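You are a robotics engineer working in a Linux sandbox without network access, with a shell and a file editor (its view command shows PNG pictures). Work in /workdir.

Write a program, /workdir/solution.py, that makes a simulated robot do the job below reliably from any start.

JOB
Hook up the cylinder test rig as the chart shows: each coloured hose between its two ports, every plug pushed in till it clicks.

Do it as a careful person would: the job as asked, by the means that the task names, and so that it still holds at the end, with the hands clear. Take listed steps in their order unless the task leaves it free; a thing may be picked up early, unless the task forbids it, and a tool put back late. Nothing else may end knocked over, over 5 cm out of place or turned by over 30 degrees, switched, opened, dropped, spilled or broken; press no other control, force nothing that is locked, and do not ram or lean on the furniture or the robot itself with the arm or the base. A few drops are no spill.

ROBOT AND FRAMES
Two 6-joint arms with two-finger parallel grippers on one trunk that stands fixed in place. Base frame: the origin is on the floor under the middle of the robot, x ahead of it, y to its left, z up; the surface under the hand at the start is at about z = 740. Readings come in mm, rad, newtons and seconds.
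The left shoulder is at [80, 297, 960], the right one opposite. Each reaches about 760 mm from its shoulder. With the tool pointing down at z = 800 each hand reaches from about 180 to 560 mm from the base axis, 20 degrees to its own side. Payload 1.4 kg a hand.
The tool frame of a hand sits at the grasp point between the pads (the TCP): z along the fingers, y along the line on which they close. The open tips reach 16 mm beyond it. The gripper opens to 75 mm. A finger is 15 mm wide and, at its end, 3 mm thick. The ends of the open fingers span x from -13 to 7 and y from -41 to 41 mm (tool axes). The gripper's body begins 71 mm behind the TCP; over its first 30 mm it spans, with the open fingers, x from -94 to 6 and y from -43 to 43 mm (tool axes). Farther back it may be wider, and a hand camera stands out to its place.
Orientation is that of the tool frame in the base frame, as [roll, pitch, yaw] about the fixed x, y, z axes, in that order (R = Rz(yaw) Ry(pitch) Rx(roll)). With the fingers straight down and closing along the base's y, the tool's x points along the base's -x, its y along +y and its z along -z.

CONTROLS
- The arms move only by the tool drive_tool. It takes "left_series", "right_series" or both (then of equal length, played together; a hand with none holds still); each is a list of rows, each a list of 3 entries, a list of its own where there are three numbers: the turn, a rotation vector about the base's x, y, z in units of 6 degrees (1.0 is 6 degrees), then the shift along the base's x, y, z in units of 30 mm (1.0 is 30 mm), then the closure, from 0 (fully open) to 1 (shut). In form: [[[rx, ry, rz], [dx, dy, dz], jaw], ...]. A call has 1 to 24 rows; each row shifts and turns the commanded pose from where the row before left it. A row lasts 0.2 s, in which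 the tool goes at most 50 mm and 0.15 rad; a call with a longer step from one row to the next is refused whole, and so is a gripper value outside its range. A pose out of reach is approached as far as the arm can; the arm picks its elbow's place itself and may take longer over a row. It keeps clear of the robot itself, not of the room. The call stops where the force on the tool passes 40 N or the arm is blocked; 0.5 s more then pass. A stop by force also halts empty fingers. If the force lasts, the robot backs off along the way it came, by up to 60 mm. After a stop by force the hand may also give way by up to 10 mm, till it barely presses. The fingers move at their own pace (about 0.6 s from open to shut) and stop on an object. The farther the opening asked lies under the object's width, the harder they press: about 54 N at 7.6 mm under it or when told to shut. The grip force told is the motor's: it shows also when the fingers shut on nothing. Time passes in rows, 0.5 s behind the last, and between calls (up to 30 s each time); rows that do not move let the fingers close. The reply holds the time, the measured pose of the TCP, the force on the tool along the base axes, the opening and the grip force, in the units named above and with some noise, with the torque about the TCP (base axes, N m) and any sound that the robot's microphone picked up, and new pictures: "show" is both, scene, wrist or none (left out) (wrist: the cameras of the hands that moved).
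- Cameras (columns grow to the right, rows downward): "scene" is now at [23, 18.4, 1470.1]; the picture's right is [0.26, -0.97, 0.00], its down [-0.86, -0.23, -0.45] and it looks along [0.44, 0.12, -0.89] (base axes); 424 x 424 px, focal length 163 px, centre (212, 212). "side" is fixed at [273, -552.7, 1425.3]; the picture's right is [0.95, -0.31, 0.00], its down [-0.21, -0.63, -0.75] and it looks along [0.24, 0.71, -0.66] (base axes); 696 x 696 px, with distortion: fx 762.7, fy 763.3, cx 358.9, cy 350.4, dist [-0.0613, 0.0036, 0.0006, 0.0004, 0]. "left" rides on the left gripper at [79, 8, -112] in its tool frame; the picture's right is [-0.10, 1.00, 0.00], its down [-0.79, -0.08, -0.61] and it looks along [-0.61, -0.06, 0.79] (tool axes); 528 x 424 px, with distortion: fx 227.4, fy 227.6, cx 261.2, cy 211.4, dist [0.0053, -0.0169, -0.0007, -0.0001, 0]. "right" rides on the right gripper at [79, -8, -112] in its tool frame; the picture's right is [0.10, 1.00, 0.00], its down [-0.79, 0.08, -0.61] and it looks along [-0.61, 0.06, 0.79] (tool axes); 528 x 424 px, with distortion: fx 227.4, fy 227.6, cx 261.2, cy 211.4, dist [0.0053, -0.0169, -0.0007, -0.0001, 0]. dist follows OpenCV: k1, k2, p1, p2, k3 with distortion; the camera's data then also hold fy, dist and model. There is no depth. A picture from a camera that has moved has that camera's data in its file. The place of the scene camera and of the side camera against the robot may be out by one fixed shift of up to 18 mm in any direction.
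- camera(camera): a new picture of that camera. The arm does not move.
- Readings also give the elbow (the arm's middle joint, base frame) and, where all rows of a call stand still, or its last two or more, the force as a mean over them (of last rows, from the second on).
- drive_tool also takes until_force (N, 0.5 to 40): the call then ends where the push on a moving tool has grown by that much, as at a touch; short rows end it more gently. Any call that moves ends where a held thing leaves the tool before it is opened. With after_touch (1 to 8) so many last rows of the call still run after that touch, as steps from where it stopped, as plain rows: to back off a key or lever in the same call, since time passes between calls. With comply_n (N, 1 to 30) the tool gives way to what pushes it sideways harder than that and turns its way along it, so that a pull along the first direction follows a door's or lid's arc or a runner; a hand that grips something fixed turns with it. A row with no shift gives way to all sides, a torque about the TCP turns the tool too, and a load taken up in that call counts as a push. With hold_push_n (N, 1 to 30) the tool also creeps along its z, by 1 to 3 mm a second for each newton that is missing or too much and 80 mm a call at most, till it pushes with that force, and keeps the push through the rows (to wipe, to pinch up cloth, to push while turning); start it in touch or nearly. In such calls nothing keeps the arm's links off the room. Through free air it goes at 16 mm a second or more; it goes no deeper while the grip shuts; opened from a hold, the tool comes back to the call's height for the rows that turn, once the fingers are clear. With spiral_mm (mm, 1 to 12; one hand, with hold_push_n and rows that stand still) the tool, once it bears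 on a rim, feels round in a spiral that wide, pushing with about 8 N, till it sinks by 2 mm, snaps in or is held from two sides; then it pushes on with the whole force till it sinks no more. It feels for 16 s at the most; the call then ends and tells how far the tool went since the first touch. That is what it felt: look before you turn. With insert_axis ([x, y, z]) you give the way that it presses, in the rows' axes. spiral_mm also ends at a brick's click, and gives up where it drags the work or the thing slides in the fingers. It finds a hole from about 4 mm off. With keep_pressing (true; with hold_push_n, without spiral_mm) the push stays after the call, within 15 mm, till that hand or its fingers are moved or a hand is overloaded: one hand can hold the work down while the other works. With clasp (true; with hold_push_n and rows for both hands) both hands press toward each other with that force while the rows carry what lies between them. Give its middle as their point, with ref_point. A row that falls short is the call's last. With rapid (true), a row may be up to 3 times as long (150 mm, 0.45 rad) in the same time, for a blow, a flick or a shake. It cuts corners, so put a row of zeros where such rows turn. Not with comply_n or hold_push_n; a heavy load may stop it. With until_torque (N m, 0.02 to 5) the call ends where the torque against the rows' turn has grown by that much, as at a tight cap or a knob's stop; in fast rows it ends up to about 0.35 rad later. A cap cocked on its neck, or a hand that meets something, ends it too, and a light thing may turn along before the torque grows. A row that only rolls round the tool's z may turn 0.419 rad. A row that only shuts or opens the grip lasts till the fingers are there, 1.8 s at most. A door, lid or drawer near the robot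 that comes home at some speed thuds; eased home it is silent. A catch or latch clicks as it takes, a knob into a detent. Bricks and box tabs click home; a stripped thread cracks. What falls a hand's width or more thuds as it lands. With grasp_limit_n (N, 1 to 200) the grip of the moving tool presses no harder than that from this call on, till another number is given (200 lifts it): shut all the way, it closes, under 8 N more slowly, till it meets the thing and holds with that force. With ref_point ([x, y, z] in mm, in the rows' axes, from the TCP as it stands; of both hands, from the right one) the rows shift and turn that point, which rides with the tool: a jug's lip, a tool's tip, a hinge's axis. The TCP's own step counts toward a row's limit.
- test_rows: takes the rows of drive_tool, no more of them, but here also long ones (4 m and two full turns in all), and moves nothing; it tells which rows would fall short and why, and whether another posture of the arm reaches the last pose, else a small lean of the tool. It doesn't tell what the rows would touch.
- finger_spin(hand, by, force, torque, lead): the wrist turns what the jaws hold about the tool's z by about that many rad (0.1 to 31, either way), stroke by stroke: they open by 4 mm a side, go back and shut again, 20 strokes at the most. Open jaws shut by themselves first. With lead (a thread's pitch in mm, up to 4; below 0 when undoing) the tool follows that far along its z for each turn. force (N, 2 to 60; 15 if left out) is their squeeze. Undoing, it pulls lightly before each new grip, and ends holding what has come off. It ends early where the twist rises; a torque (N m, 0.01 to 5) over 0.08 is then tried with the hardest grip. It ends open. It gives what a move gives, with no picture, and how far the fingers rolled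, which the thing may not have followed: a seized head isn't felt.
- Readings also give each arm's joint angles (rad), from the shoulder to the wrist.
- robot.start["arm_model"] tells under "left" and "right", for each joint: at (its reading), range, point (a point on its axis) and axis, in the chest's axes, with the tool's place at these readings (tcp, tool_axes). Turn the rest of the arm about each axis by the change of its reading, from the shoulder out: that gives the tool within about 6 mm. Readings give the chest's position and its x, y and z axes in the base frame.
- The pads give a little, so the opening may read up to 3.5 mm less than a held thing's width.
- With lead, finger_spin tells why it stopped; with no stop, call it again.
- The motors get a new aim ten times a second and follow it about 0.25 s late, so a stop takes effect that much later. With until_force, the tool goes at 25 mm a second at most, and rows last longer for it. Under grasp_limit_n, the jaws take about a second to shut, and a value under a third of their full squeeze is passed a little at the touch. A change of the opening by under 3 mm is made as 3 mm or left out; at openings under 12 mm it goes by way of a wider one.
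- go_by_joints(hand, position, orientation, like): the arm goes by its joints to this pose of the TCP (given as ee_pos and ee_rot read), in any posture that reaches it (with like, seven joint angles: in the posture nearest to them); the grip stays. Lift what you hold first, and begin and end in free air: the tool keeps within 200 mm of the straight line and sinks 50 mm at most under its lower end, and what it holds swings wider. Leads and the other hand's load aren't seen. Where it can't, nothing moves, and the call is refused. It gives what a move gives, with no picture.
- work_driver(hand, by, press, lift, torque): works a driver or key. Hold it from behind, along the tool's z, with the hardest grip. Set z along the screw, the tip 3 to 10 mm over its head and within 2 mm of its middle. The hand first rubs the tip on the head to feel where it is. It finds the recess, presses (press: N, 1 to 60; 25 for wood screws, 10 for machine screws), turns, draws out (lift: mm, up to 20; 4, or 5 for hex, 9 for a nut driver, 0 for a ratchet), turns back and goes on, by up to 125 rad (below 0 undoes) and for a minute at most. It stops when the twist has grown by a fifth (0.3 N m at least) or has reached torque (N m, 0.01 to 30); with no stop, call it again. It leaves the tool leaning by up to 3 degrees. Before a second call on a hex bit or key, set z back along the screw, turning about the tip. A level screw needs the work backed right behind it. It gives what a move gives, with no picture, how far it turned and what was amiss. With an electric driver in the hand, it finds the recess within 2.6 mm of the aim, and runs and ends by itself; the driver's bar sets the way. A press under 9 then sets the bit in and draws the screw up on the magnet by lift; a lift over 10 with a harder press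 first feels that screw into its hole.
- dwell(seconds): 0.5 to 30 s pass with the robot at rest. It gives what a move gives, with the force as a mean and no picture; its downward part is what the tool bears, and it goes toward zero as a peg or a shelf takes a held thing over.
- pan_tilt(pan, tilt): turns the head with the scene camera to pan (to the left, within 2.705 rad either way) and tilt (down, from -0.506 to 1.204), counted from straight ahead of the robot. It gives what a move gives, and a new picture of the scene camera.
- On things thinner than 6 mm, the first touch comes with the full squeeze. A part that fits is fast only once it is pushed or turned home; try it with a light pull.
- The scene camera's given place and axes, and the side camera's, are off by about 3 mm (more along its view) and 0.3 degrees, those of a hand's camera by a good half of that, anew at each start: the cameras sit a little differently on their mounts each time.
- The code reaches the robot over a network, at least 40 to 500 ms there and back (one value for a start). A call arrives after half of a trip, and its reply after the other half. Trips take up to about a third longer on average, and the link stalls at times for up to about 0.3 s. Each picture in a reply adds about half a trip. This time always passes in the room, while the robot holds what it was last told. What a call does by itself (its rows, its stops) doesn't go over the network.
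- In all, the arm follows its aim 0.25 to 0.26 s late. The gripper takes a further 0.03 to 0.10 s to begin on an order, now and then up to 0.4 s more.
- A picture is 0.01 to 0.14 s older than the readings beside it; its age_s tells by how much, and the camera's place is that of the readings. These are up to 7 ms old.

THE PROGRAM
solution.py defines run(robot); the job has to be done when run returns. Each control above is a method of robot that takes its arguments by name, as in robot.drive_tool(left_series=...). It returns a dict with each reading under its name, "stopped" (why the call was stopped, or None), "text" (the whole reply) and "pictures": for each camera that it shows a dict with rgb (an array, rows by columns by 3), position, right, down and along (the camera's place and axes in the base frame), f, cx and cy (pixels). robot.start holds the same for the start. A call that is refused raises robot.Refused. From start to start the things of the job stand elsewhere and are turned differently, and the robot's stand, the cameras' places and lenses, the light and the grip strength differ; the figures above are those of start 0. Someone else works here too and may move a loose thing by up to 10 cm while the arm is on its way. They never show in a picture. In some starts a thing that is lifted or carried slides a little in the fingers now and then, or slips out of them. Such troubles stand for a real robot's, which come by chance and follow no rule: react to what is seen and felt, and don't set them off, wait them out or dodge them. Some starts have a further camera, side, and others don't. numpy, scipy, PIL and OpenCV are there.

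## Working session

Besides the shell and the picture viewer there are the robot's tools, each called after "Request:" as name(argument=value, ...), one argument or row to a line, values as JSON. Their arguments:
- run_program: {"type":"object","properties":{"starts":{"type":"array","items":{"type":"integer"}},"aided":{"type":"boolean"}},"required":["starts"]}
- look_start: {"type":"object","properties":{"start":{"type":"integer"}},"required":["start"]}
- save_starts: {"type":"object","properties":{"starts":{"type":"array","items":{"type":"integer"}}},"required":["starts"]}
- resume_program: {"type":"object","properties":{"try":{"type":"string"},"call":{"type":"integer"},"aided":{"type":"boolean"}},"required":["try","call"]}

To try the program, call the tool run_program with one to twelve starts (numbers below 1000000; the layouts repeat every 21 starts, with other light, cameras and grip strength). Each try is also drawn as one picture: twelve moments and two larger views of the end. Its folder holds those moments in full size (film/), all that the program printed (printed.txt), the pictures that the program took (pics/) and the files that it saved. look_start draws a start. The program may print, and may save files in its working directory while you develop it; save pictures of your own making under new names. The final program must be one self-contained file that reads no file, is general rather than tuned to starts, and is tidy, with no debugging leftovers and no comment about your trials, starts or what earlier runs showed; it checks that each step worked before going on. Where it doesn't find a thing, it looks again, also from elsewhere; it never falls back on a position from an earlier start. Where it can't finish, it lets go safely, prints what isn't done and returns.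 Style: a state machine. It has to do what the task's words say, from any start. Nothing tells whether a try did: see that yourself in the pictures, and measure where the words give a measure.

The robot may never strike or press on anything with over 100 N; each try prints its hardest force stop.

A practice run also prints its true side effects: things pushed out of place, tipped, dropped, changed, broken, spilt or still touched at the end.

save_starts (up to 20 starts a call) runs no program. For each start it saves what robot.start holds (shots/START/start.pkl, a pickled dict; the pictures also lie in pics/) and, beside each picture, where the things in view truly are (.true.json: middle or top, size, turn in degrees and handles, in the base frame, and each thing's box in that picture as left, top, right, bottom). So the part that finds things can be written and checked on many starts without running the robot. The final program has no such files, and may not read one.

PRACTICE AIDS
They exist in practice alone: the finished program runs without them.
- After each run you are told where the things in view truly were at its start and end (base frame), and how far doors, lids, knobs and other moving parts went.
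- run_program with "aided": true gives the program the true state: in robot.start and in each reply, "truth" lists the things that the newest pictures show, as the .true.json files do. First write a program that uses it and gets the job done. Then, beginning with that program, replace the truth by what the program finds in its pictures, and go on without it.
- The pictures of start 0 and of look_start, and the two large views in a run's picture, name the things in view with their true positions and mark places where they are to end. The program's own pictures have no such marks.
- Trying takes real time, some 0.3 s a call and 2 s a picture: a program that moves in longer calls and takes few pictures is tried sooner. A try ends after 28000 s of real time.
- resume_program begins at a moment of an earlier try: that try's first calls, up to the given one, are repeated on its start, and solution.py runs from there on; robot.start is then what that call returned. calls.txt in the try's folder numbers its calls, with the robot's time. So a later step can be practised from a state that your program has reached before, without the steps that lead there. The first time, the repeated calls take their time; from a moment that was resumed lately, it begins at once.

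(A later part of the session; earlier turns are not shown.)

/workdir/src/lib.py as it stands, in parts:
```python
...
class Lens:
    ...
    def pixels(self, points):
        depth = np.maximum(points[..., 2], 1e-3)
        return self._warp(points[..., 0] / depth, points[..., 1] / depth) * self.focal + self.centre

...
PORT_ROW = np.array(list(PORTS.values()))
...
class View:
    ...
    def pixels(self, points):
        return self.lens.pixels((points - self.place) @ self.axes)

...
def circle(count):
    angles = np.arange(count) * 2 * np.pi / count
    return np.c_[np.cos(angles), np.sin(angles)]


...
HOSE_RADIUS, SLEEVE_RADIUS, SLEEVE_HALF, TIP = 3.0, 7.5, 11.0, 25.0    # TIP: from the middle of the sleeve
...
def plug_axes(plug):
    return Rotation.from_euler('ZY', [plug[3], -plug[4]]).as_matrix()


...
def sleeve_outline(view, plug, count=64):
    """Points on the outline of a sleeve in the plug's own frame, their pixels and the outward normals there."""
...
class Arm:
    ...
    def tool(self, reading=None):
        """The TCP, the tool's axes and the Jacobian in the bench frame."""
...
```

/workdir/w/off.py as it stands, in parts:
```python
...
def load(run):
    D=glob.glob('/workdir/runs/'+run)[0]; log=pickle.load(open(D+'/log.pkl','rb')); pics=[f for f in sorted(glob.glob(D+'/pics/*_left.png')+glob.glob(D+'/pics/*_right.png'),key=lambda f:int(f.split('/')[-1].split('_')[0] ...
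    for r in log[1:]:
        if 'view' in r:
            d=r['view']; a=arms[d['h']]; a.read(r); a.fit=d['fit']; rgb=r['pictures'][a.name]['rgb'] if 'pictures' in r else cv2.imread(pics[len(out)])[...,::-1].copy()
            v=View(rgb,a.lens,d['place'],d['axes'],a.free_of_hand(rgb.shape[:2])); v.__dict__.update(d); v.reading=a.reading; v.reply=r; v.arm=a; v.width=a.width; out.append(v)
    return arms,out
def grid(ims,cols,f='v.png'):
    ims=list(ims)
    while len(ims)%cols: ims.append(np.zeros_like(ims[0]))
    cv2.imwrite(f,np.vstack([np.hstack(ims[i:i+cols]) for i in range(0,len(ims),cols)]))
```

View /workdir/w/v.png

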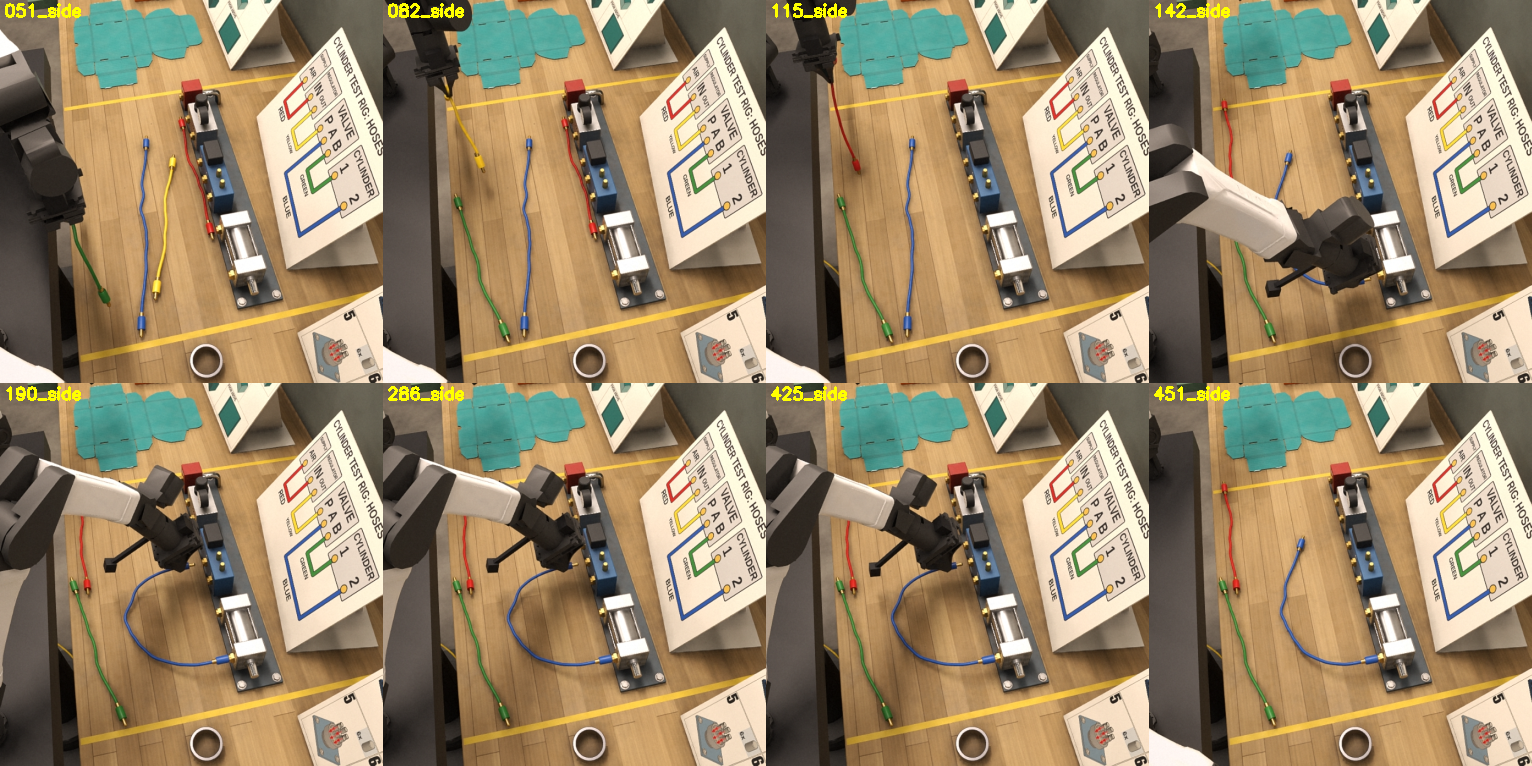

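```bash
cd /workdir/w; python3 -c "
import json;d=json.load(open('../shots/7/pics/000_side.true.json'));print([t for t in d['things'] if 'blue' in t['name']][:3])"; cat > hv.py <<'E'
from off import *
arms,V=load(sys.argv[1]+'*'); ims=[]
for i,v in enumerate(V):
    if 'held' in v.__dict__ or 'seated' in v.__dict__:
        c=v.pixels(v.tcp+v.tool@[0,0,8]); k=3; im=cv2.resize(cv2.getRectSubPix(np.uint8(255*(v.rgb[...,::-1]/255)**.7),(120,100),tuple(map(float,c))),None,fx=k,fy=k,interpolation=cv2.INTER_CUBIC)
        px=lambda p:tuple(map(int,(p-c+[60,50])*k))
        if 'held' in v.__dict__:
            pl=v.held[1]
            for p in sleeve_outline(v,pl,32)[1]: cv2.circle(im,px(p),1,(255,255,255),-1)
            cv2.circle(im,px(v.pixels(pl[:3]+TIP*plug_axes(pl)[:,0])),2,(0,255,255),-1)
        for p in PORT_ROW: cv2.circle(im,px(v.pixels(p)),2,(0,0,255),-1)
        cv2.putText(im,'#%d %s'%(i,'seated' if 'seated' in v.__dict__ else ''),(3,14),0,.5,(255,255,255)); ims.append(im)
a,b=map(int,sys.argv[2:4]) if len(sys.argv)>3 else (0,12)
grid(ims[a:b],4)
E
python3 hv.py 020 0 8; awk '/STATE plug call 98/,/STATE plug call 143/' ../runs/020_start7/out.txt | grep -E 'press|in hand' | sed -E 's/ +/ /g'
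```

```text
[{'name': 'blue air hose', 'centre': [338.0, -61.0, 744.0], 'corners': [[304.0, -258.0, 747.0], [304.0, -258.0, 747.0], [372.0, 136.0, 747.0], [372.0, 136.0, 747.0]], 'top_z': 747.0, 'box': [253, 272, 270, 568]}, {'name': 'blue hose plug', 'centre': [375.0, 157.0, 747.0], 'size': [15.0, 15.0, 46.0], 'yaw': -10.0, 'tilt': 90, 'foot_top_z': [740.0, 755.0], 'box': [260, 246, 272, 275]}, {'name': 'blue hose plug', 'centre': [300.0, -279.0, 747.0], 'size': [15.0, 15.0, 46.0], 'yaw': -10.0, 'tilt': 90, 'foot_top_z': [740.0, 755.0], 'box': [249, 567, 265, 614]}]
 in hand [12.1 0. -8.8]
 press 3 tip [3.9 0.5 3. ] [-0.1 33.9 0.3] F [-4. -0.5 1.2] w 13.5 []
 press 6 tip [6.9 0.2 0.5] [-0.1 33.1 0.3] F [-6. 0.3 -1.7] w 13.5 []
 press 9 tip [9.9 0.1 1. ] [-0. 33.1 0.1] F [-8.7 0.2 -2.1] w 13.5 []
 press 12 tip [13.8 -0.2 1.3] [-0.1 33.5 0.3] F [-8.4 0.6 -2.3] w 13.5 []
 press 15 tip [16.1 -0.3 1.5] [-0.1 33.1 0.1] F [-14.5 -1.2 0.5] w 13.5 []
 press 18 tip [17.6 -0.7 1.8] [-0.1 32.7 0. ] F [-18. -0.1 1.7] w 13.5 []
 press 21 tip [18.5 -0.6 1.9] [-0.1 32.7 0. ] F [-20.8 -0. 3.4] w 13.5 []
 press 24 tip [22.9 -1.2 2.9] [-0.1 33.5 0.2] F [-19.7 0.4 -0.7] w 13.5 ['heard: snap']
 press 8 tip [19.7 -0.3 -0.7] [ 0.2 31.8 -0. ] F [-13.9 0.3 9.1] w 13.5 []
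 press 0 tip [17.6 0.6 -1.2] [ 0.3 32.1 0.2] F [-2.5 0.6 6.4] w 13.5 []
 press -5 tip [16. 3.5 -1.2] [ 0.7 32.8 0.4] F [5.2 0.6 0.5] w 13.5 []
 press 0 tip [17.1 2.4 -0.5] [ 0.6 33. 0.3] F [ 2. -0.2 -2.6] w 13.5 []
```

View /workdir/w/v.png

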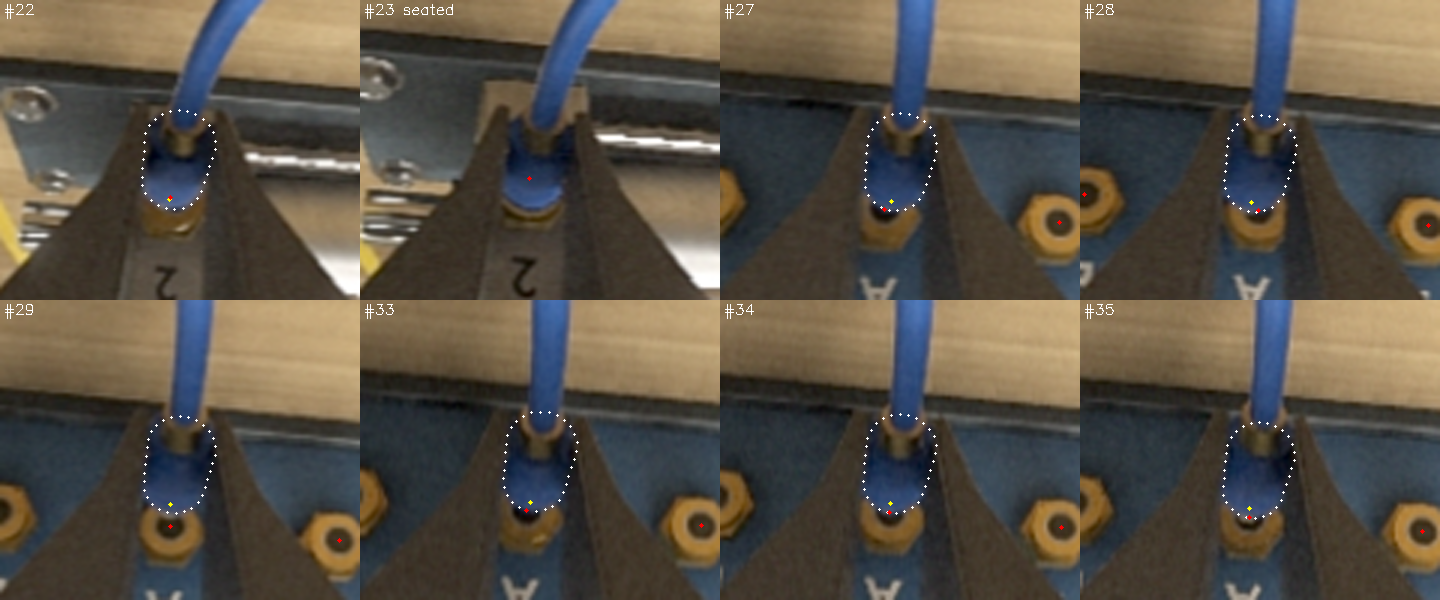

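```bash
cd /workdir/src; wc -l *; cat build.py; cat p1_geometry.py
```

```text
    11 build.py
    21 e1.py
    17 e2.py
  1477 lib.py
   199 p1_geometry.py
   219 p2_rig.py
   241 p3_hoses.py
   230 p4_arm.py
   213 p5_plan.py
   327 p6_job.py
    48 p7_dev.py
  3003 total
#!/usr/bin/env python3
"""build.py [extra files]: dev build into ../solution.py and lib.py; build.py final: stripped build"""
import sys,glob,re,os
os.chdir(os.path.dirname(os.path.abspath(__file__)))
src=''.join(open(f).read() for f in sorted(glob.glob('p[0-9]_*.py')))
open('lib.py','w').write(src)
if sys.argv[1:]==['final']:
    src=''.join(l for l in src.splitlines(True) if not l.rstrip().endswith('# dev'))
    src=re.sub(r'\n{4,}','\n\n\n',src).rstrip()+'\n'
else: src+=''.join(open(f).read() for f in sys.argv[1:])
open('../solution.py','w').write(src)
"""Hooks up the cylinder test rig: four hoses, eight plugs, each pushed in till it snaps.

All planning is done in the bench frame, in mm: X points into the rig from the faces of its
blocks, Y to the left from port A, Z up from the table. A hand's pose is (x, y, z, yaw, pitch,
roll): its heading, how far the fingers point ahead, and how far it leans to its right.
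"""
import pickle  # dev
from dataclasses import dataclass
from itertools import product

import cv2
import numpy as np
from scipy.interpolate import CubicHermiteSpline
from scipy.sparse import coo_matrix
from scipy.sparse.csgraph import dijkstra
from scipy.spatial import cKDTree
from scipy.spatial.transform import Rotation

DEG = np.pi / 180
UP = np.array([0.0, 0.0, 1.0])
LOG = []  # dev


def say(*a):  # dev
    with open('out.txt', 'a') as f, np.printoptions(precision=1, suppress=True, linewidth=200):  # dev
        print(*a, file=f)  # dev
def deg(p): return np.r_[p[:3], np.array(p[3:]) / DEG]  # dev


class Failed(Exception):
    """A step did not work out."""


# ---------------------------------------------------------------- geometry

def turn(vector):
    """The matrix of a rotation vector."""
    return Rotation.from_rotvec(vector).as_matrix()


def turn_of(matrix):
    """The rotation vector of a matrix."""
    return Rotation.from_matrix(matrix).as_rotvec()


def skew(v):
    return np.array([[0, -v[2], v[1]], [v[2], 0, -v[0]], [-v[1], v[0], 0]])


def norm(v):
    return np.linalg.norm(v, axis=-1)


def wrap(angle):
    return (angle + np.pi) % (2 * np.pi) - np.pi


def heading(yaw):
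    return np.stack([np.cos(yaw), np.sin(yaw), 0 * yaw], -1)


def yaw_of(v):
    return np.arctan2(v[..., 1], v[..., 0])


def ramp(x, low, high):
    return np.clip((x - low) / (high - low), 0, 1)


def pose(x, y, z, yaw=0, pitch=30, roll=0):
    """A hand's pose from angles in degrees."""
    return np.array([x, y, z, yaw * DEG, pitch * DEG, roll * DEG])


def raised(hand_pose, by):
    """The pose moved up along the lean of the hand."""
    yaw, roll = hand_pose[3], hand_pose[5]
    return hand_pose + by * np.array([np.sin(roll) * np.sin(yaw), -np.sin(roll) * np.cos(yaw), np.cos(roll), 0, 0, 0])


def tool_axes(poses):
    """The tool frames of hand poses."""
    angles = np.asarray(poses)[..., [3, 5, 4]] * [1, 1, -1]
    return Rotation.from_euler('ZXY', angles).as_matrix() * [-1, 1, -1]


def pose_of(position, axes):
    yaw, roll, dip = Rotation.from_matrix(axes * [-1, 1, -1]).as_euler('ZXY')
    return np.r_[position, yaw, -dip, roll]


def resample(line, step):
    """Points at equal distances along a polyline."""
    run = np.r_[0, np.cumsum(norm(np.diff(line, axis=0)))]
    at = np.linspace(0, run[-1], max(2, int(run[-1] / step) + 1))
    return np.stack([np.interp(at, run, column) for column in line.T], 1)


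def curve(start, start_pace, end, end_pace):
    """Points 3 mm apart on a smooth curve between two places."""
    return resample(CubicHermiteSpline([0, 1], [start, end], [start_pace, end_pace])(np.linspace(0, 1, 80)), 3.0)


def gaps(points, others):
    """How far each point is from the nearest of the others, seen from above."""
    return cKDTree(others[:, :2]).query(points[..., :2])[0]


def sample(image, pixels):
    """The image's values between its pixels."""
    flat = pixels.reshape(-1, 2).astype(np.float32)
    count = len(flat)
    flat = np.vstack([flat, np.zeros((512 - count % 512, 2), np.float32)]).reshape(-1, 512, 2)
    values = cv2.remap(image, flat[..., 0], flat[..., 1], cv2.INTER_LINEAR, borderMode=cv2.BORDER_REPLICATE)
    return values.reshape(-1, *image.shape[2:])[:count].reshape(pixels.shape[:-1] + image.shape[2:])


def peak_offset(values, index):
    """Where between its neighbours the peak of each row lies, in steps."""
    rows = np.arange(len(index))
    before, peak, after = (values[rows, index + k] for k in (-1, 0, 1))
    return np.clip(0.5 * (before - after) / np.minimum(before - 2 * peak + after, -1e-6), -1, 1)


class Lens:
    """A camera's projection with its distortion."""

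    def __init__(self, picture):
        self.focal = np.array([picture['f'], picture.get('fy', picture['f'])], float)
        self.centre = np.array([picture['cx'], picture['cy']], float)
        self.dist = np.array(picture.get('dist', [0] * 5), float)

    def _warp(self, x, y):
        k1, k2, p1, p2, k3 = self.dist
        r2 = np.minimum(x * x + y * y, 3.0)
        gain = 1 + r2 * (k1 + r2 * (k2 + r2 * k3))
        return np.stack([x * gain + 2 * p1 * x * y + p2 * (r2 + 2 * x * x),
                         y * gain + p1 * (r2 + 2 * y * y) + 2 * p2 * x * y], -1)

    def pixels(self, points):
        depth = np.maximum(points[..., 2], 1e-3)
        return self._warp(points[..., 0] / depth, points[..., 1] / depth) * self.focal + self.centre

    def rays(self, pixels):
        warped = (np.asarray(pixels, float) - self.centre) / self.focal
        flat = warped.copy()
        for _ in range(12):
            flat = flat + warped - self._warp(flat[..., 0], flat[..., 1])
        return np.concatenate([flat, np.ones_like(flat[..., :1])], -1)


class Chain:
    """The kinematics of one arm in the base frame, for one posture or many at once."""
    JOINTS = [0, 1, 3, 4, 5, 6]

    def __init__(self, model, chest):
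        self.home = np.array(model['at'])[self.JOINTS]
        self.limits = np.array(model['range'])[self.JOINTS]
        self.points = np.array(model['point'])[self.JOINTS] + chest
        self.axes = np.array(model['axis'])[self.JOINTS]
        self.axes /= norm(self.axes)[:, None]
        self.tcp = np.array(model['tcp']) + chest
        self.tool = Rotation.from_matrix(np.array(model['tool_axes']).T).as_matrix()
        self.length = norm(np.diff(self.points[1:4], axis=0)).sum()

    def forward(self, q):
        """The TCP, the tool's axes, the Jacobian and the points of the joints."""
        frame, shift = np.eye(3), np.zeros(q.shape[:-1] + (3,))
        points, axes = [], []
        for i, (point, axis) in enumerate(zip(self.points, self.axes)):
            points.append(frame @ point + shift)
            axes.append(frame @ axis + 0 * shift)
            angle, k = (q[..., i] - self.home[i])[..., None, None], skew(axis)
            frame = frame @ (np.eye(3) + np.sin(angle) * k + (1 - np.cos(angle)) * (k @ k))
            shift = points[-1] - frame @ point
        tcp, points, axes = frame @ self.tcp + shift, np.stack(points, -2), np.stack(axes, -2)
        jacobian = np.concatenate([np.cross(axes, tcp[..., None, :] - points), axes], -1).swapaxes(-1, -2)
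        return tcp, frame @ self.tool, jacobian, points

    def inverse(self, tcp, tool):
        """The posture with the elbow up for these tool poses, and by how much it misses them."""
        swing = yaw_of(tcp - 150 * tool[..., 2] - 44 * tool[..., 0] - self.points[0])
        yaw = yaw_of(np.cross(tool[..., 1], UP))
        swing_home, yaw_home = yaw_of(self.points[3] - self.points[0]), yaw_of(np.cross(self.tool[:, 1], UP))
        q = np.zeros(tcp.shape[:-1] + (6,)) + [0, 0.7, 1.6, 0.6, 1.57, 0]
        q[..., 0] = self.home[0] + (swing - swing_home) * np.sign(self.axes[0, 2])
        q[..., 5] = self.home[5] + (wrap(yaw - swing) - yaw_home + swing_home) * np.sign(self.axes[5, 2])
        scale = np.array([1, 1, 1, 200, 200, 200])
        for _ in range(20):
            at, axes, jacobian, _ = self.forward(q)
            miss = np.concatenate([tcp - at, turn_of(tool @ axes.swapaxes(-1, -2))], -1) * scale
            if np.abs(miss).max() < 0.02:
                break
            jacobian = jacobian * scale[:, None]
            across = jacobian.swapaxes(-1, -2)
            step = np.linalg.solve(across @ jacobian + 25 * np.eye(6), across @ miss[..., None])[..., 0]
            q = q + step / np.maximum(1, 2 * np.abs(step).max(-1, keepdims=True))
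        return q, norm(miss)
```

```bash
cd /workdir/src; cat p2_rig.py
```

```text
# ---------------------------------------------------------------- the rig, and a camera's place before it

PORT_Y = {'AIR': 263.0, 'IN': 183.0, 'OUT': 128.0, 'P': 48.0, 'A': 0.0, 'B': -48.0, '1': -128.0, '2': -228.0}
PORT_X, PORT_Z = -11.2, 40.0
PORTS = {name: np.array([PORT_X, y, PORT_Z]) for name, y in PORT_Y.items()}
PORT_ROW = np.array(list(PORTS.values()))
BLOCKS = np.array([[[-6.5, -282, 0], [83, 299.5, 6]],       # plate
                   [[0, 244, 6], [44, 282.5, 72]],          # supply
                   [[0, 108.5, 6], [50, 202.5, 72]],        # regulator
                   [[0, -69.5, 6], [40.5, 69.5, 72]],       # valve
                   [[0, -142, 6], [56, -114, 72]],          # the cylinder's two ends
                   [[0, -242, 6], [56, -214, 72]]])
ROUND_PARTS = np.array([[[4, -215, 12], [52, -141, 68]],    # barrel
                        [[5, 112, 73], [45, 195, 120]],     # gauge and knob
                        [[3, 12, 73], [38, 66, 96]]])       # solenoid


class View:
    """A hand camera's picture, with the camera's place and axes in the bench frame."""

    def __init__(self, rgb, lens, place, axes, free):
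        self.rgb, self.lens, self.place, self.axes = rgb.astype(np.float32), lens, place, axes
        self.soft = cv2.GaussianBlur(np.sqrt(self.rgb + 4) / 4, (0, 0), 0.6)
        self.free = free    # 1 where the hand itself hides nothing
        self.colours = colour_maps(self.rgb)

    def pixels(self, points):
        return self.lens.pixels((points - self.place) @ self.axes)

    def rays(self, pixels):
        return self.lens.rays(pixels) @ self.axes.T

    def shows(self, points):
        """1 for points that are in the picture and not behind the hand."""
        local = (points - self.place) @ self.axes
        ahead = (local[..., 2] > 30) & (np.abs(local[..., :2]).max(-1) < 1.35 * local[..., 2])
        return ahead * sample(self.free, self.lens.pixels(local))


def rig_edges(eye):
    """Points on the edges of the rig's blocks that are seen from this place, and their directions."""
    points, directions = [], []
    for box in BLOCKS:
        for a in range(3):
            i, j = (a + 1) % 3, (a + 2) % 3
            for end_i, end_j in ((0, 0), (0, 1), (1, 0), (1, 1)):
                low, high = sorted([(eye[i] - box[end_i, i]) * (2 * end_i - 1),
                                    (eye[j] - box[end_j, j]) * (2 * end_j - 1)])
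                if high < 8 or -4 < low < 25:
                    continue
                along = np.arange(box[0, a] + 3, box[1, a] - 2.9, 10 if box[1, a] - box[0, a] > 300 else 5)
                edge = np.zeros((len(along), 3))
                edge[:, a], edge[:, i], edge[:, j] = along, box[end_i, i], box[end_j, j]
                points.append(edge)
                directions.append(np.tile(np.eye(3)[a], (len(along), 1)))
    points, directions = np.vstack(points), np.vstack(directions)
    sight = np.where(np.abs(eye - points) < 1e-6, 1e-6, eye - points)
    seen = np.ones(len(points), bool)
    for box in np.vstack([BLOCKS, ROUND_PARTS]):
        t0, t1 = (box[0] + 0.5 - points) / sight, (box[1] - 0.5 - points) / sight
        seen &= np.maximum(np.minimum(t0, t1).max(1), 0) >= np.maximum(t0, t1).min(1)
    return points[seen], directions[seen]


def edge_normals(view, points, directions):
    pixels = view.pixels(points)
    along = view.pixels(points + directions) - pixels
    return pixels, along[:, ::-1] * [1, -1] / (norm(along)[:, None] + 1e-9), norm(along)


def find_rig_edges(view, reach):
    """Edge points of the rig, the pixels at which they are found, and the edges' normals there."""
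    points, directions = rig_edges(view.place)
    pixels, normals, lengths = edge_normals(view, points, directions)
    steps = np.arange(-reach - 1, reach + 1.01, 0.5)
    across = pixels[:, None] + steps[:, None] * normals[:, None]
    profile = sum(sample(view.soft, across + k * normals[:, None, ::-1] * [1, -1]) for k in (-1.5, 0, 1.5)) / 3
    contrast, steps = norm(profile[:, 4:] - profile[:, :-4]), steps[2:-2]
    best = (contrast * np.exp(-0.5 * (steps / reach) ** 2)).argmax(1)
    inner = np.clip(best, 1, len(steps) - 2)
    found = pixels + (steps[inner] + 0.5 * peak_offset(contrast, inner))[:, None] * normals
    good = ((best == inner) & (contrast[np.arange(len(best)), inner] > 0.12) & (lengths > 0.15)
            & (view.shows(points) > 0.99) & (sample(view.free, found) > 0.99))
    return points[good], found[good], normals[good]


def circle(count):
    angles = np.arange(count) * 2 * np.pi / count
    return np.c_[np.cos(angles), np.sin(angles)]


def find_port(view, port, reach):
    """The pixel of the middle of a port's hole, if it shows within reach (mm) of where it is expected."""
    if not view.shows(port):
        return None
    cell, rim = 0.5, 16
    grid = np.arange(-int(reach / cell) - rim, int(reach / cell) + rim + 1) * cell
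    pixels = view.pixels(port + np.stack(np.broadcast_arrays(0, grid[None, :], grid[:, None]), -1))
    patch = sample(view.rgb, pixels) + 12
    brass = cv2.GaussianBlur(2 * np.log(patch[..., 0]) - np.log(patch[..., 2]), (0, 0), 1.0)
    ring = [np.roll(brass, shift, (0, 1)) for shift in np.round(circle(12) * 5.3 / cell).astype(int)]
    score = (np.sort(ring, 0)[:4].mean(0) - cv2.GaussianBlur(brass, (0, 0), 2.0))[rim:-rim, rim:-rim]
    if score.max() < 0.3:
        return None
    middle = np.array(np.unravel_index(score.argmax(), score.shape))[::-1] + float(rim)
    spokes, radii = circle(24), np.arange(1.5, 5.6, 0.25) / cell
    shine, model = 1.5 * patch[..., 0] - 0.5 * patch[..., 2], np.c_[spokes, np.ones(24)]
    for _ in range(3):
        profile, dark = sample(shine, middle + radii[:, None] * spokes[:, None]), sample(shine, middle + 1.5 * spokes).mean()
        rise = profile[:, -5:].max(1) - dark
        edge = radii[-1] - np.clip((profile - dark) / np.maximum(rise, 1)[:, None], 0, 1).sum(1) * (radii[1] - radii[0])
        weights = (rise > 10) * 1.0
        for _ in range(3):
            fit = np.linalg.lstsq(model * weights[:, None], edge * weights, rcond=None)[0]
            weights = (rise > 10) / (1 + ((model @ fit - edge) * cell / 0.3) ** 2)
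        middle += np.clip(fit[:2], -3, 3)
    hidden = sample(sample(view.free, pixels), middle + spokes * 3.5 / cell).min() < 0.5
    if hidden or not 2.4 < fit[2] * cell < 4.4 or weights.sum() < 14:
        return None
    return sample(pixels.astype(np.float32), middle).astype(float)


def track_rig(view, certainty, stages):
    """Moves the view's camera till the rig's edges and ports fit the picture.

    certainty is the inverse covariance of where the camera is thought to be; each stage tells how far to
    search for edges (pixels) and ports (mm). Gives what the picture alone tells of the camera's pose, the
    number of edge points that fit, and the number of ports that do.
    """
    place, axes = view.place, view.axes
    for edge_reach, port_reach in stages:
        points, pixels, normals = find_rig_edges(view, edge_reach)
        edges = len(points)
        for port in PORT_ROW:
            hole = find_port(view, port, port_reach)
            if hole is not None:
                points, pixels = np.vstack([points, port, port]), np.vstack([pixels, hole, hole])
                normals = np.vstack([normals, np.eye(2)])
        is_edge = np.arange(len(points)) < edges
        noise, outlier = np.where(is_edge, 1.0, 0.15), np.where(is_edge, 0.6 * edge_reach, 2.5 * port_reach)
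        for _ in range(6):
            at = view.pixels(points)
            miss = ((at - pixels) * normals).sum(1) / noise
            slope = np.stack([((view.pixels(points + 0.1 * e) - at) * normals).sum(1) / 0.1 for e in np.eye(3)], 1)
            slope = np.c_[-slope, np.cross(slope, points - view.place)] / noise[:, None]
            weights = 1 / (1 + (miss / outlier) ** 2) ** 2
            told = slope.T @ (slope * weights[:, None])
            moved = np.r_[view.place - place, turn_of(view.axes @ axes.T)]
            step = -np.linalg.solve(told + certainty, slope.T @ (weights * miss) + certainty @ moved)
            view.place, view.axes = view.place + step[:3], turn(step[3:]) @ view.axes
    return told, weights[:edges].sum(), int((weights[edges:].reshape(-1, 2).min(1) > 0.3).sum())


def port_spots(rgb):
    """The pixels that look most like dark holes in brass rings."""
    warmth = np.log((rgb[..., 0] + 12) / (rgb[..., 2] + 12))
    brass = np.log(rgb[..., 0] + 12) + warmth
    score = np.zeros(brass.shape, np.float32)
    for radius in (1.6, 2.1, 2.8, 3.6, 4.6, 6.0):
        bright, warm = (cv2.GaussianBlur(m, (0, 0), 0.3 * radius) for m in (brass, warmth))
        around = []
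        for dx, dy in circle(8) * [1.5 * radius, 1.35 * radius]:
            shift = np.float32([[1, 0, dx], [0, 1, dy]])
            around.append(np.minimum(
                cv2.warpAffine(bright, shift, brass.shape[::-1], borderMode=cv2.BORDER_REPLICATE) - bright,
                2 * cv2.warpAffine(warm, shift, brass.shape[::-1]) - 0.4))
        score = np.maximum(score, np.min(around, 0))
    rows, columns = np.nonzero((score > 0.22) & (score == cv2.dilate(score, np.ones((7, 7)))))
    return np.c_[columns, rows][np.argsort(-score[rows, columns])[:16]]


def rig_guesses(view):
    """Places and axes of the camera at which the port-like spots of its picture would be the rig's ports."""
    place, axes = view.place, view.axes
    spots = port_spots(view.rgb)
    rays = view.rays(spots)
    rays = rays[rays[:, 2] < -0.05]
    level = place + rays * (PORT_Z - place[2]) / rays[:, 2:]
    paint = cv2.blur(view.rgb, (3, 3)) + 10
    valve = np.array([[0, y, z] for y in (-60, -24, 24, 60) for z in (20, 45, 62)])
    supply = np.array([[0, y, z] for y in (249, 277) for z in (18, 66)])
    guesses = []
    for left, span in ((a, a - b) for a in level for b in level if a[1] - b[1] > 0.9 * norm(a - b)):
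        for first, second in ((a, b) for a in range(8) for b in range(a + 1, 8)):
            scale, yaw = norm(PORT_ROW[first] - PORT_ROW[second]) / norm(span), np.arctan2(span[0], span[1])
            if not 0.65 < scale < 1.5:
                continue
            swing = turn(yaw * UP)
            view.place, view.axes = PORT_ROW[first] + swing @ (place - left) * scale, swing @ axes
            matches = np.exp(-(norm(view.pixels(PORT_ROW)[:, None] - spots).min(1) / 6) ** 2).sum()
            blue, red = sample(paint, view.pixels(valve)), sample(paint, view.pixels(supply))
            looks = 3 * (blue[:, 2] > 1.4 * blue[:, 0]).mean() + 1.5 * (red[:, 0] > 1.8 * red[:, 1]).mean()
            guesses.append((matches + looks - (yaw / 0.3) ** 2, view.place, view.axes))
    return [guess[1:] for guess in sorted(guesses, key=lambda guess: -guess[0])]


def locate_rig(view):
    """Places a view of which only the height and the tilt are roughly known; tells whether the rig was found."""
    height, loose = view.place[2], np.diag([30.0 ** -2] * 3 + [0.1 ** -2] * 3)
    for view.place, view.axes in rig_guesses(view)[:6]:
        track_rig(view, loose, ((12, 12), (8, 8), (5, 4)))

        # The ports lie in one line, so the tilt about that line has to come from the blocks' edges.
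        arm, axes, edges, tilts = view.place - PORTS['A'], view.axes, rig_edges(view.place), []
        if len(edges[0]) == 0:
            continue
        for tilt in np.arange(-14, 14.1, 0.4) * DEG:
            view.place, view.axes = PORTS['A'] + turn([0, tilt, 0]) @ arm, turn([0, tilt, 0]) @ axes
            pixels, normals, _ = edge_normals(view, *edges)
            contrast = norm(sample(view.soft, pixels + 1.2 * normals) - sample(view.soft, pixels - 1.2 * normals))
            shown = view.shows(edges[0]) > 0.99
            likely = np.exp(-0.5 * ((view.place[2] - height) / 35) ** 2)
            tilts.append((likely * np.minimum(contrast, 0.7)[shown].sum() / (shown.sum() + 20), view.place, view.axes))
        _, view.place, view.axes = max(tilts, key=lambda tilt: tilt[0])
        _, edges, ports = track_rig(view, loose, ((3, 3), (2, 2)))
        if ports >= 4 and edges > 150 and abs(view.place[2] - height) < 30:
            return True
    return False
```

```bash
cd /workdir/src; cat p3_hoses.py
```

```text
# ---------------------------------------------------------------- hoses and plugs in the pictures

HOSE_RADIUS, SLEEVE_RADIUS, SLEEVE_HALF, TIP = 3.0, 7.5, 11.0, 25.0    # TIP: from the middle of the sleeve
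SEATED_X = PORT_X - SLEEVE_HALF
TAPE_Y = (320.0, -308.0)    # the yellow lines that bound the work place
CELL = 2.0
TABLE = np.stack(np.meshgrid(np.arange(-370, 5, CELL), np.arange(-430, 430, CELL), [3.5], indexing='ij'), -1)[:, :, 0]


def colour_maps(rgb):
    """For each hose colour, how much each pixel looks like it; the wood of the table sets the white balance."""
    level = np.log(cv2.GaussianBlur(rgb, (0, 0), 0.6) + 4)
    rg, gb = level[..., 0] - level[..., 1], level[..., 1] - level[..., 2]
    wood = (rg > 0.03) & (rg < 0.4) & (gb > 0.2) & (gb < 0.6) & (rgb[..., 0] > 80)
    if wood.sum() > 5000:
        rg = rg + np.float32(np.clip(0.23 - np.median(rg[wood]), -0.1, 0.2))
        gb = gb + np.float32(np.clip(0.40 - np.median(gb[wood]), -0.15, 0.15))
    lit = ramp(rgb.max(2), 12, 24)
    return {'red': lit * ramp(rg, 0.5, 0.8) * ramp(gb, 0.9, 0.7),
            'yellow': lit * ramp(rg, -0.1, 0.0) * ramp(gb, 0.58, 0.85) * ramp(rg - 0.12 * gb, 0.27, 0.19),
            'green': lit * ramp(rg, 0.05, -0.3) * ramp(gb, 0.22, 0.35),
            'blue': lit * ramp(gb, 0.1, -0.2) * ramp(gb - 0.7 * rg, -0.07, -0.15)}


def top_view(views):
    """The colour maps of the table as from above, each place taken mostly from the view that shows it best."""
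    maps, total = dict.fromkeys(views[0].colours, 0), 1e-9
    for view in views:
        weight, pixels = view.shows(TABLE) * (300 / norm(TABLE - view.place)) ** 12, view.pixels(TABLE)
        maps = {colour: maps[colour] + weight * sample(view.colours[colour], pixels) for colour in maps}
        total = total + weight
    maps = {colour: np.float32(maps[colour] / total) for colour in maps}
    maps['yellow'] *= np.abs(TABLE[..., 1:2] - TAPE_Y).min(-1) > 13
    return maps


def trace(colour_map):
    """The longest line of colour in a top view, bridging short gaps, or None."""
    colour = cv2.GaussianBlur(colour_map, (0, 0), 1.0)
    cost = (1 + 0.3 * ramp(colour, 1.0, 0.4) + 6 * ramp(colour, 0.3, 0.1)).ravel()
    cells, places = np.arange(colour.size).reshape(colour.shape), TABLE.reshape(-1, 3)
    inner = cells[2:-2, 2:-2].ravel()
    steps = [a * cells.shape[1] + b for a, b in ((0, 1), (1, 0), (1, 1), (1, -1), (1, 2), (2, 1), (1, -2), (2, -1))]
    starts, ends = np.tile(inner, len(steps)), np.concatenate([inner + step for step in steps])
    graph = coo_matrix((norm(places[starts] - places[ends]) * (cost[starts] + cost[ends]) / 2, (starts, ends)),
                       (colour.size, colour.size)).tocsr()
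    end = ((colour > 0.3) * cv2.GaussianBlur(np.minimum(colour, 0.5), (0, 0), 20)).argmax()
    for _ in range(2):
        way, previous = dijkstra(graph, directed=False, indices=end, return_predecessors=True)
        end = (5 * norm(places - places[end]) - way).argmax()
    path = [end]
    while previous[path[-1]] >= 0:
        path.append(previous[path[-1]])
    return resample(places[path], 3.0) if len(path) > 15 else None


def spot_on(line, index, reach=4):
    """The point of a line with its direction there: x, y, z, yaw, tilt."""
    near = line[max(index - reach, 0):index + reach + 1]
    return np.r_[near.mean(0), yaw_of(near[-1] - near[0]), 0]


def plug_at_end(line):
    """The middle of the sleeve at the last end of a line, and the way its plug points."""
    yaw = yaw_of(line[-11:].mean(0) - line[-20:-12].mean(0))
    return np.r_[line[-11:].mean(0)[:2] - 2 * heading(yaw)[:2], SLEEVE_RADIUS, yaw, 0]


def find_hose(view, colour, spot):
    """The place of the hose beside this spot, or None."""
    shifts, turns = (a.ravel() for a in np.meshgrid(np.arange(-20, 20.1, 0.5), np.arange(-32, 33, 4) * DEG))
    middles, yaws = spot[:3] + shifts[:, None] * heading(spot[3] + np.pi / 2), spot[3] + turns
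    points = (middles[:, None, None] + np.arange(-15, 16, 3)[:, None, None] * heading(yaws)[:, None, None]
              + np.arange(-4, 4.1)[:, None] * heading(yaws + np.pi / 2)[:, None, None])
    scores = sample(view.colours[colour], view.pixels(points)).mean(1) @ [0.4, 0.7, 0.9, 1, 1, 1, 0.9, 0.7, 0.4] / 7
    best = (scores - (shifts / 60) ** 2).argmax()
    return np.r_[middles[best], yaws[best], 0] if scores[best] > 0.35 else None


def plug_axes(plug):
    return Rotation.from_euler('ZY', [plug[3], -plug[4]]).as_matrix()


def plug_scores(view, colour, middles, yaws):
    """How well level plugs at these places, pointing these ways, explain the picture."""
    ahead, sight = heading(yaws), middles - view.place
    aside, facing = np.cross(ahead, sight), np.abs((ahead * sight).sum(1))
    cap, aside = SLEEVE_RADIUS * facing / norm(aside), aside / norm(aside)[:, None]

    def share(along, across, past_cap, prior=0.0):
        along = np.array(along) + past_cap * np.sign(along) * cap[:, None]
        pixels = view.pixels(middles[:, None] + along[..., None] * ahead[:, None]
                             + np.array(across)[:, None] * aside[:, None])
        free = sample(view.free, pixels)
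        return ((sample(view.colours[colour], pixels) * free).sum(1) + prior) / (free.sum(1) + 0.5 + prior)

    return (0.8 * share([-8, -8, -8, 0, 0, 0, 8, 8, 8], [-5, 0, 5] * 3, 0) + 0.2 * share([-8, 8], [0, 0], 0.7)
            - 0.7 * share([-9, 0, 9] * 2, [-10.5] * 3 + [10.5] * 3, 0)
            - 0.5 * share([15, 15, 15, 21, 27], [-5, 0, 5, 0, 0], 1, 0.3)
            - 0.5 * share([-15, -15, -22, -22], [-7, 7, -7.5, 7.5], 0.7)
            + 0.4 * share([-26, -31, -36, -42], [0] * 4, 0, 0.3))


def find_plug(view, colour, plug, within):
    """The plug that lies on the table near this one, or None."""
    for reach, swing, count in ((within, 40 * DEG, int(within / 1.5) + 1), (3, 10 * DEG, 5)):
        shifts = np.linspace(-reach, reach, count)
        tried = plug[:4] + np.stack(np.meshgrid(shifts, shifts, 0, np.linspace(-swing, swing, 9)), -1).reshape(-1, 4)
        scores = plug_scores(view, colour, tried[:, :3], tried[:, 3])
        plug = np.r_[tried[scores.argmax()], 0]
    plug, quality = fit_plug(view, colour, plug, np.diag(np.array([8, 8, 1.0, 0.2, 0.03]) ** -2))
    say('   plug', colour, deg(plug), 'score %.2f quality %.2f' % (scores.max(), quality))  # dev
    return plug if scores.max() > 0.6 and quality > 0.3 else None


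def sleeve_outline(view, plug, count=64):
    """Points on the outline of a sleeve in the plug's own frame, their pixels and the outward normals there."""
    rims = np.vstack([np.c_[np.full(36, end), SLEEVE_RADIUS * circle(36)] for end in (-SLEEVE_HALF, SLEEVE_HALF)])
    pixels = view.pixels(plug[:3] + rims @ plug_axes(plug).T)
    hull = cv2.convexHull(pixels.astype(np.float32), returnPoints=False).ravel()
    ring = np.c_[rims, pixels][np.r_[hull, hull[0]]]
    run = np.r_[0, np.cumsum(norm(np.diff(ring[:, 3:], axis=0)))]
    before, at, after = (np.stack([np.interp(((np.arange(count) + 0.5) * run[-1] / count + shift) % run[-1], run, column)
                                   for column in ring.T], 1) for shift in (-0.5, 0, 0.5))
    normals = (after - before)[:, [4, 3]] * [1, -1]
    normals *= np.sign(((at[:, 3:] - at[:, 3:].mean(0)) * normals).sum()) / norm(normals)[:, None]
    return at[:, :3], at[:, 3:], normals


def find_sleeve_edges(view, colour, plug, reach):
    """Outline points of a sleeve, the pixels at which its colour ends, and the normals there."""
    points, pixels, normals = sleeve_outline(view, plug)
    steps = np.arange(-reach - 2, reach + 2.01, 0.5)
    across = pixels[:, None] + steps[:, None] * normals[:, None]
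    profile, coloured = sample(view.soft, across), sample(view.colours[colour], across)
    contrast, fall, steps = norm(profile[:, 6:-2] - profile[:, 2:-6]), coloured[:, :-8] - coloured[:, 8:], steps[4:-4]
    best, rows = (contrast * np.clip(fall, 0, 0.6) * np.exp(-0.5 * (steps / reach) ** 2)).argmax(1), np.arange(len(points))
    for _ in range(2):
        best = np.clip(best, 1, len(steps) - 2)
        best = best + np.argmax([contrast[rows, best + k] for k in (-1, 0, 1)], 0) - 1
    best = np.clip(best, 1, len(steps) - 2)
    found = pixels + (steps[best] + 0.5 * peak_offset(contrast, best))[:, None] * normals
    good = (fall[rows, best] > 0.35) & (contrast[rows, best] > 0.1)
    return points[good], found[good], normals[good]


def fit_plug(view, colour, guess, certainty, reaches=(4, 3, 2, 2)):
    """Moves a plug till its sleeve fits the picture; also gives the share of its outline that does."""
    plug = guess.copy()
    for reach in reaches:
        points, pixels, normals = find_sleeve_edges(view, colour, plug, reach)

        def misses(tried):
            return ((view.pixels(tried[:3] + points @ plug_axes(tried).T) - pixels) * normals).sum(1)

        for _ in range(3):
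            miss = misses(plug)
            slope = np.stack([(misses(plug + step) - miss) / 0.01 for step in 0.01 * np.eye(5)], 1)
            weights = 1 / (1 + (miss / (0.4 * reach)) ** 2) ** 2
            plug = plug - np.linalg.solve(slope.T @ (slope * weights[:, None]) + certainty,
                                          slope.T @ (weights * miss) + certainty @ (plug - guess))
    return plug, weights.sum() / 64


@dataclass(eq=False)
class Hose:
    """One hose of the chart, and what is known of it."""
    colour: str
    ports: tuple                # in the order in which they are plugged
    side: int                   # of the arm that plugs it: 1 left, -1 right
    length: float               # between the middles of its sleeves
    slant: float                # from straight out of its first port: friction still holds its free end there
    line: np.ndarray = None     # from its first plug to its second
    hidden: np.ndarray = None   # the points of its line on which something lies
    plugs: list = None
    seated: int = 0
    moves: int = 0
    failures: int = 0

    def seat(self, which=0):
        """The middle of the sleeve of a plug that is home."""
        return np.array([SEATED_X, PORT_Y[self.ports[which]], PORT_Z])

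    def locate(self, colour_map, views):
        """Finds the hose and its plugs in a top view and the pictures that it was made from."""
        self.line = trace(colour_map)
        if self.line is None:
            return
        ends = self.line[[0, -1]]
        if np.diff(norm(ends - self.seat()) if self.seated else -self.side * ends[:, 1]) < 0:
            self.line = self.line[::-1]
        self.hidden = self.line[sample(colour_map, (self.line - TABLE[0, 0])[:, [1, 0]] / CELL) < 0.3]
        self.plugs = [np.r_[self.seat(), 0, 0]] * self.seated
        for line in (self.line[::-1], self.line)[self.seated:]:
            rough = plug_at_end(line)
            view = max(views, key=lambda v: v.shows(rough[:3]) / norm(rough[:3] - v.place))
            fitted = find_plug(view, self.colour, rough, 12)
            self.plugs.append(rough if fitted is None else fitted)
        if self.seated:
            self.line = self.arch(self.plugs[1])

    def found(self):
        """Whether it was seen from end to end."""
        return self.line is not None and self.length - 10 < 3.0 * len(self.line) + 35 * self.seated < self.length + 90

    def covers(self, other):
        return other is not self and len(other.hidden) > 0 and gaps(other.hidden, self.line).min() < 4

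    def free_plug(self, slant):
        """Where its second plug lies when the first is home and it is bent to this slant."""
        place = self.seat() + (self.length * (1 - slant ** 2 / 10) - 5) * heading(np.pi + self.side * slant)
        return np.r_[place[:2], SLEEVE_RADIUS, wrap(np.pi + self.side * 1.55 * slant), 0]

    def arch(self, plug):
        """Its line through the air from its first port to the second plug on the table."""
        return curve(self.seat(), [-1.1 * self.length, 0, 0], plug[:3], 0.9 * self.length * heading(plug[3]) - 60 * UP)

    def loop(self):
        """Its line when both plugs are home."""
        pace = 2 * np.sqrt(self.length ** 2 - 1.5 * norm(self.seat(0) - self.seat(1)) ** 2) - 50
        return curve(self.seat(0), [-pace, 0, -40], self.seat(1), [pace, 0, 40])

    def balls(self):
        """Points along the hose with its radius there, which is more where it is not known well."""
        if self.seated == 2:
            return np.c_[self.line, 8 + 12 * ramp(self.line[:, 0], -50, -140)]
        inner = self.line[9 * (1 - self.seated):-9]
        balls = [np.c_[inner, np.full(len(inner), HOSE_RADIUS + 7 * self.seated)]]
        for plug in self.plugs:
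            along = np.arange(-18, 23, 2.5)
            radii = np.where(np.abs(along) < 7, SLEEVE_RADIUS, np.where(np.abs(along) < 10, 6, HOSE_RADIUS))
            balls.append(np.c_[plug[:3] + along[:, None] * heading(plug[3]), radii])
        return np.vstack(balls)


def chart():
    """The hoses as the chart shows them, in the order in which they are plugged."""
    return [Hose('blue', ('2', 'A'), -1, 438, 68 * DEG), Hose('green', ('1', 'B'), -1, 308, 48 * DEG),
            Hose('yellow', ('OUT', 'P'), 1, 308, 48 * DEG), Hose('red', ('AIR', 'IN'), 1, 308, 48 * DEG)]
```

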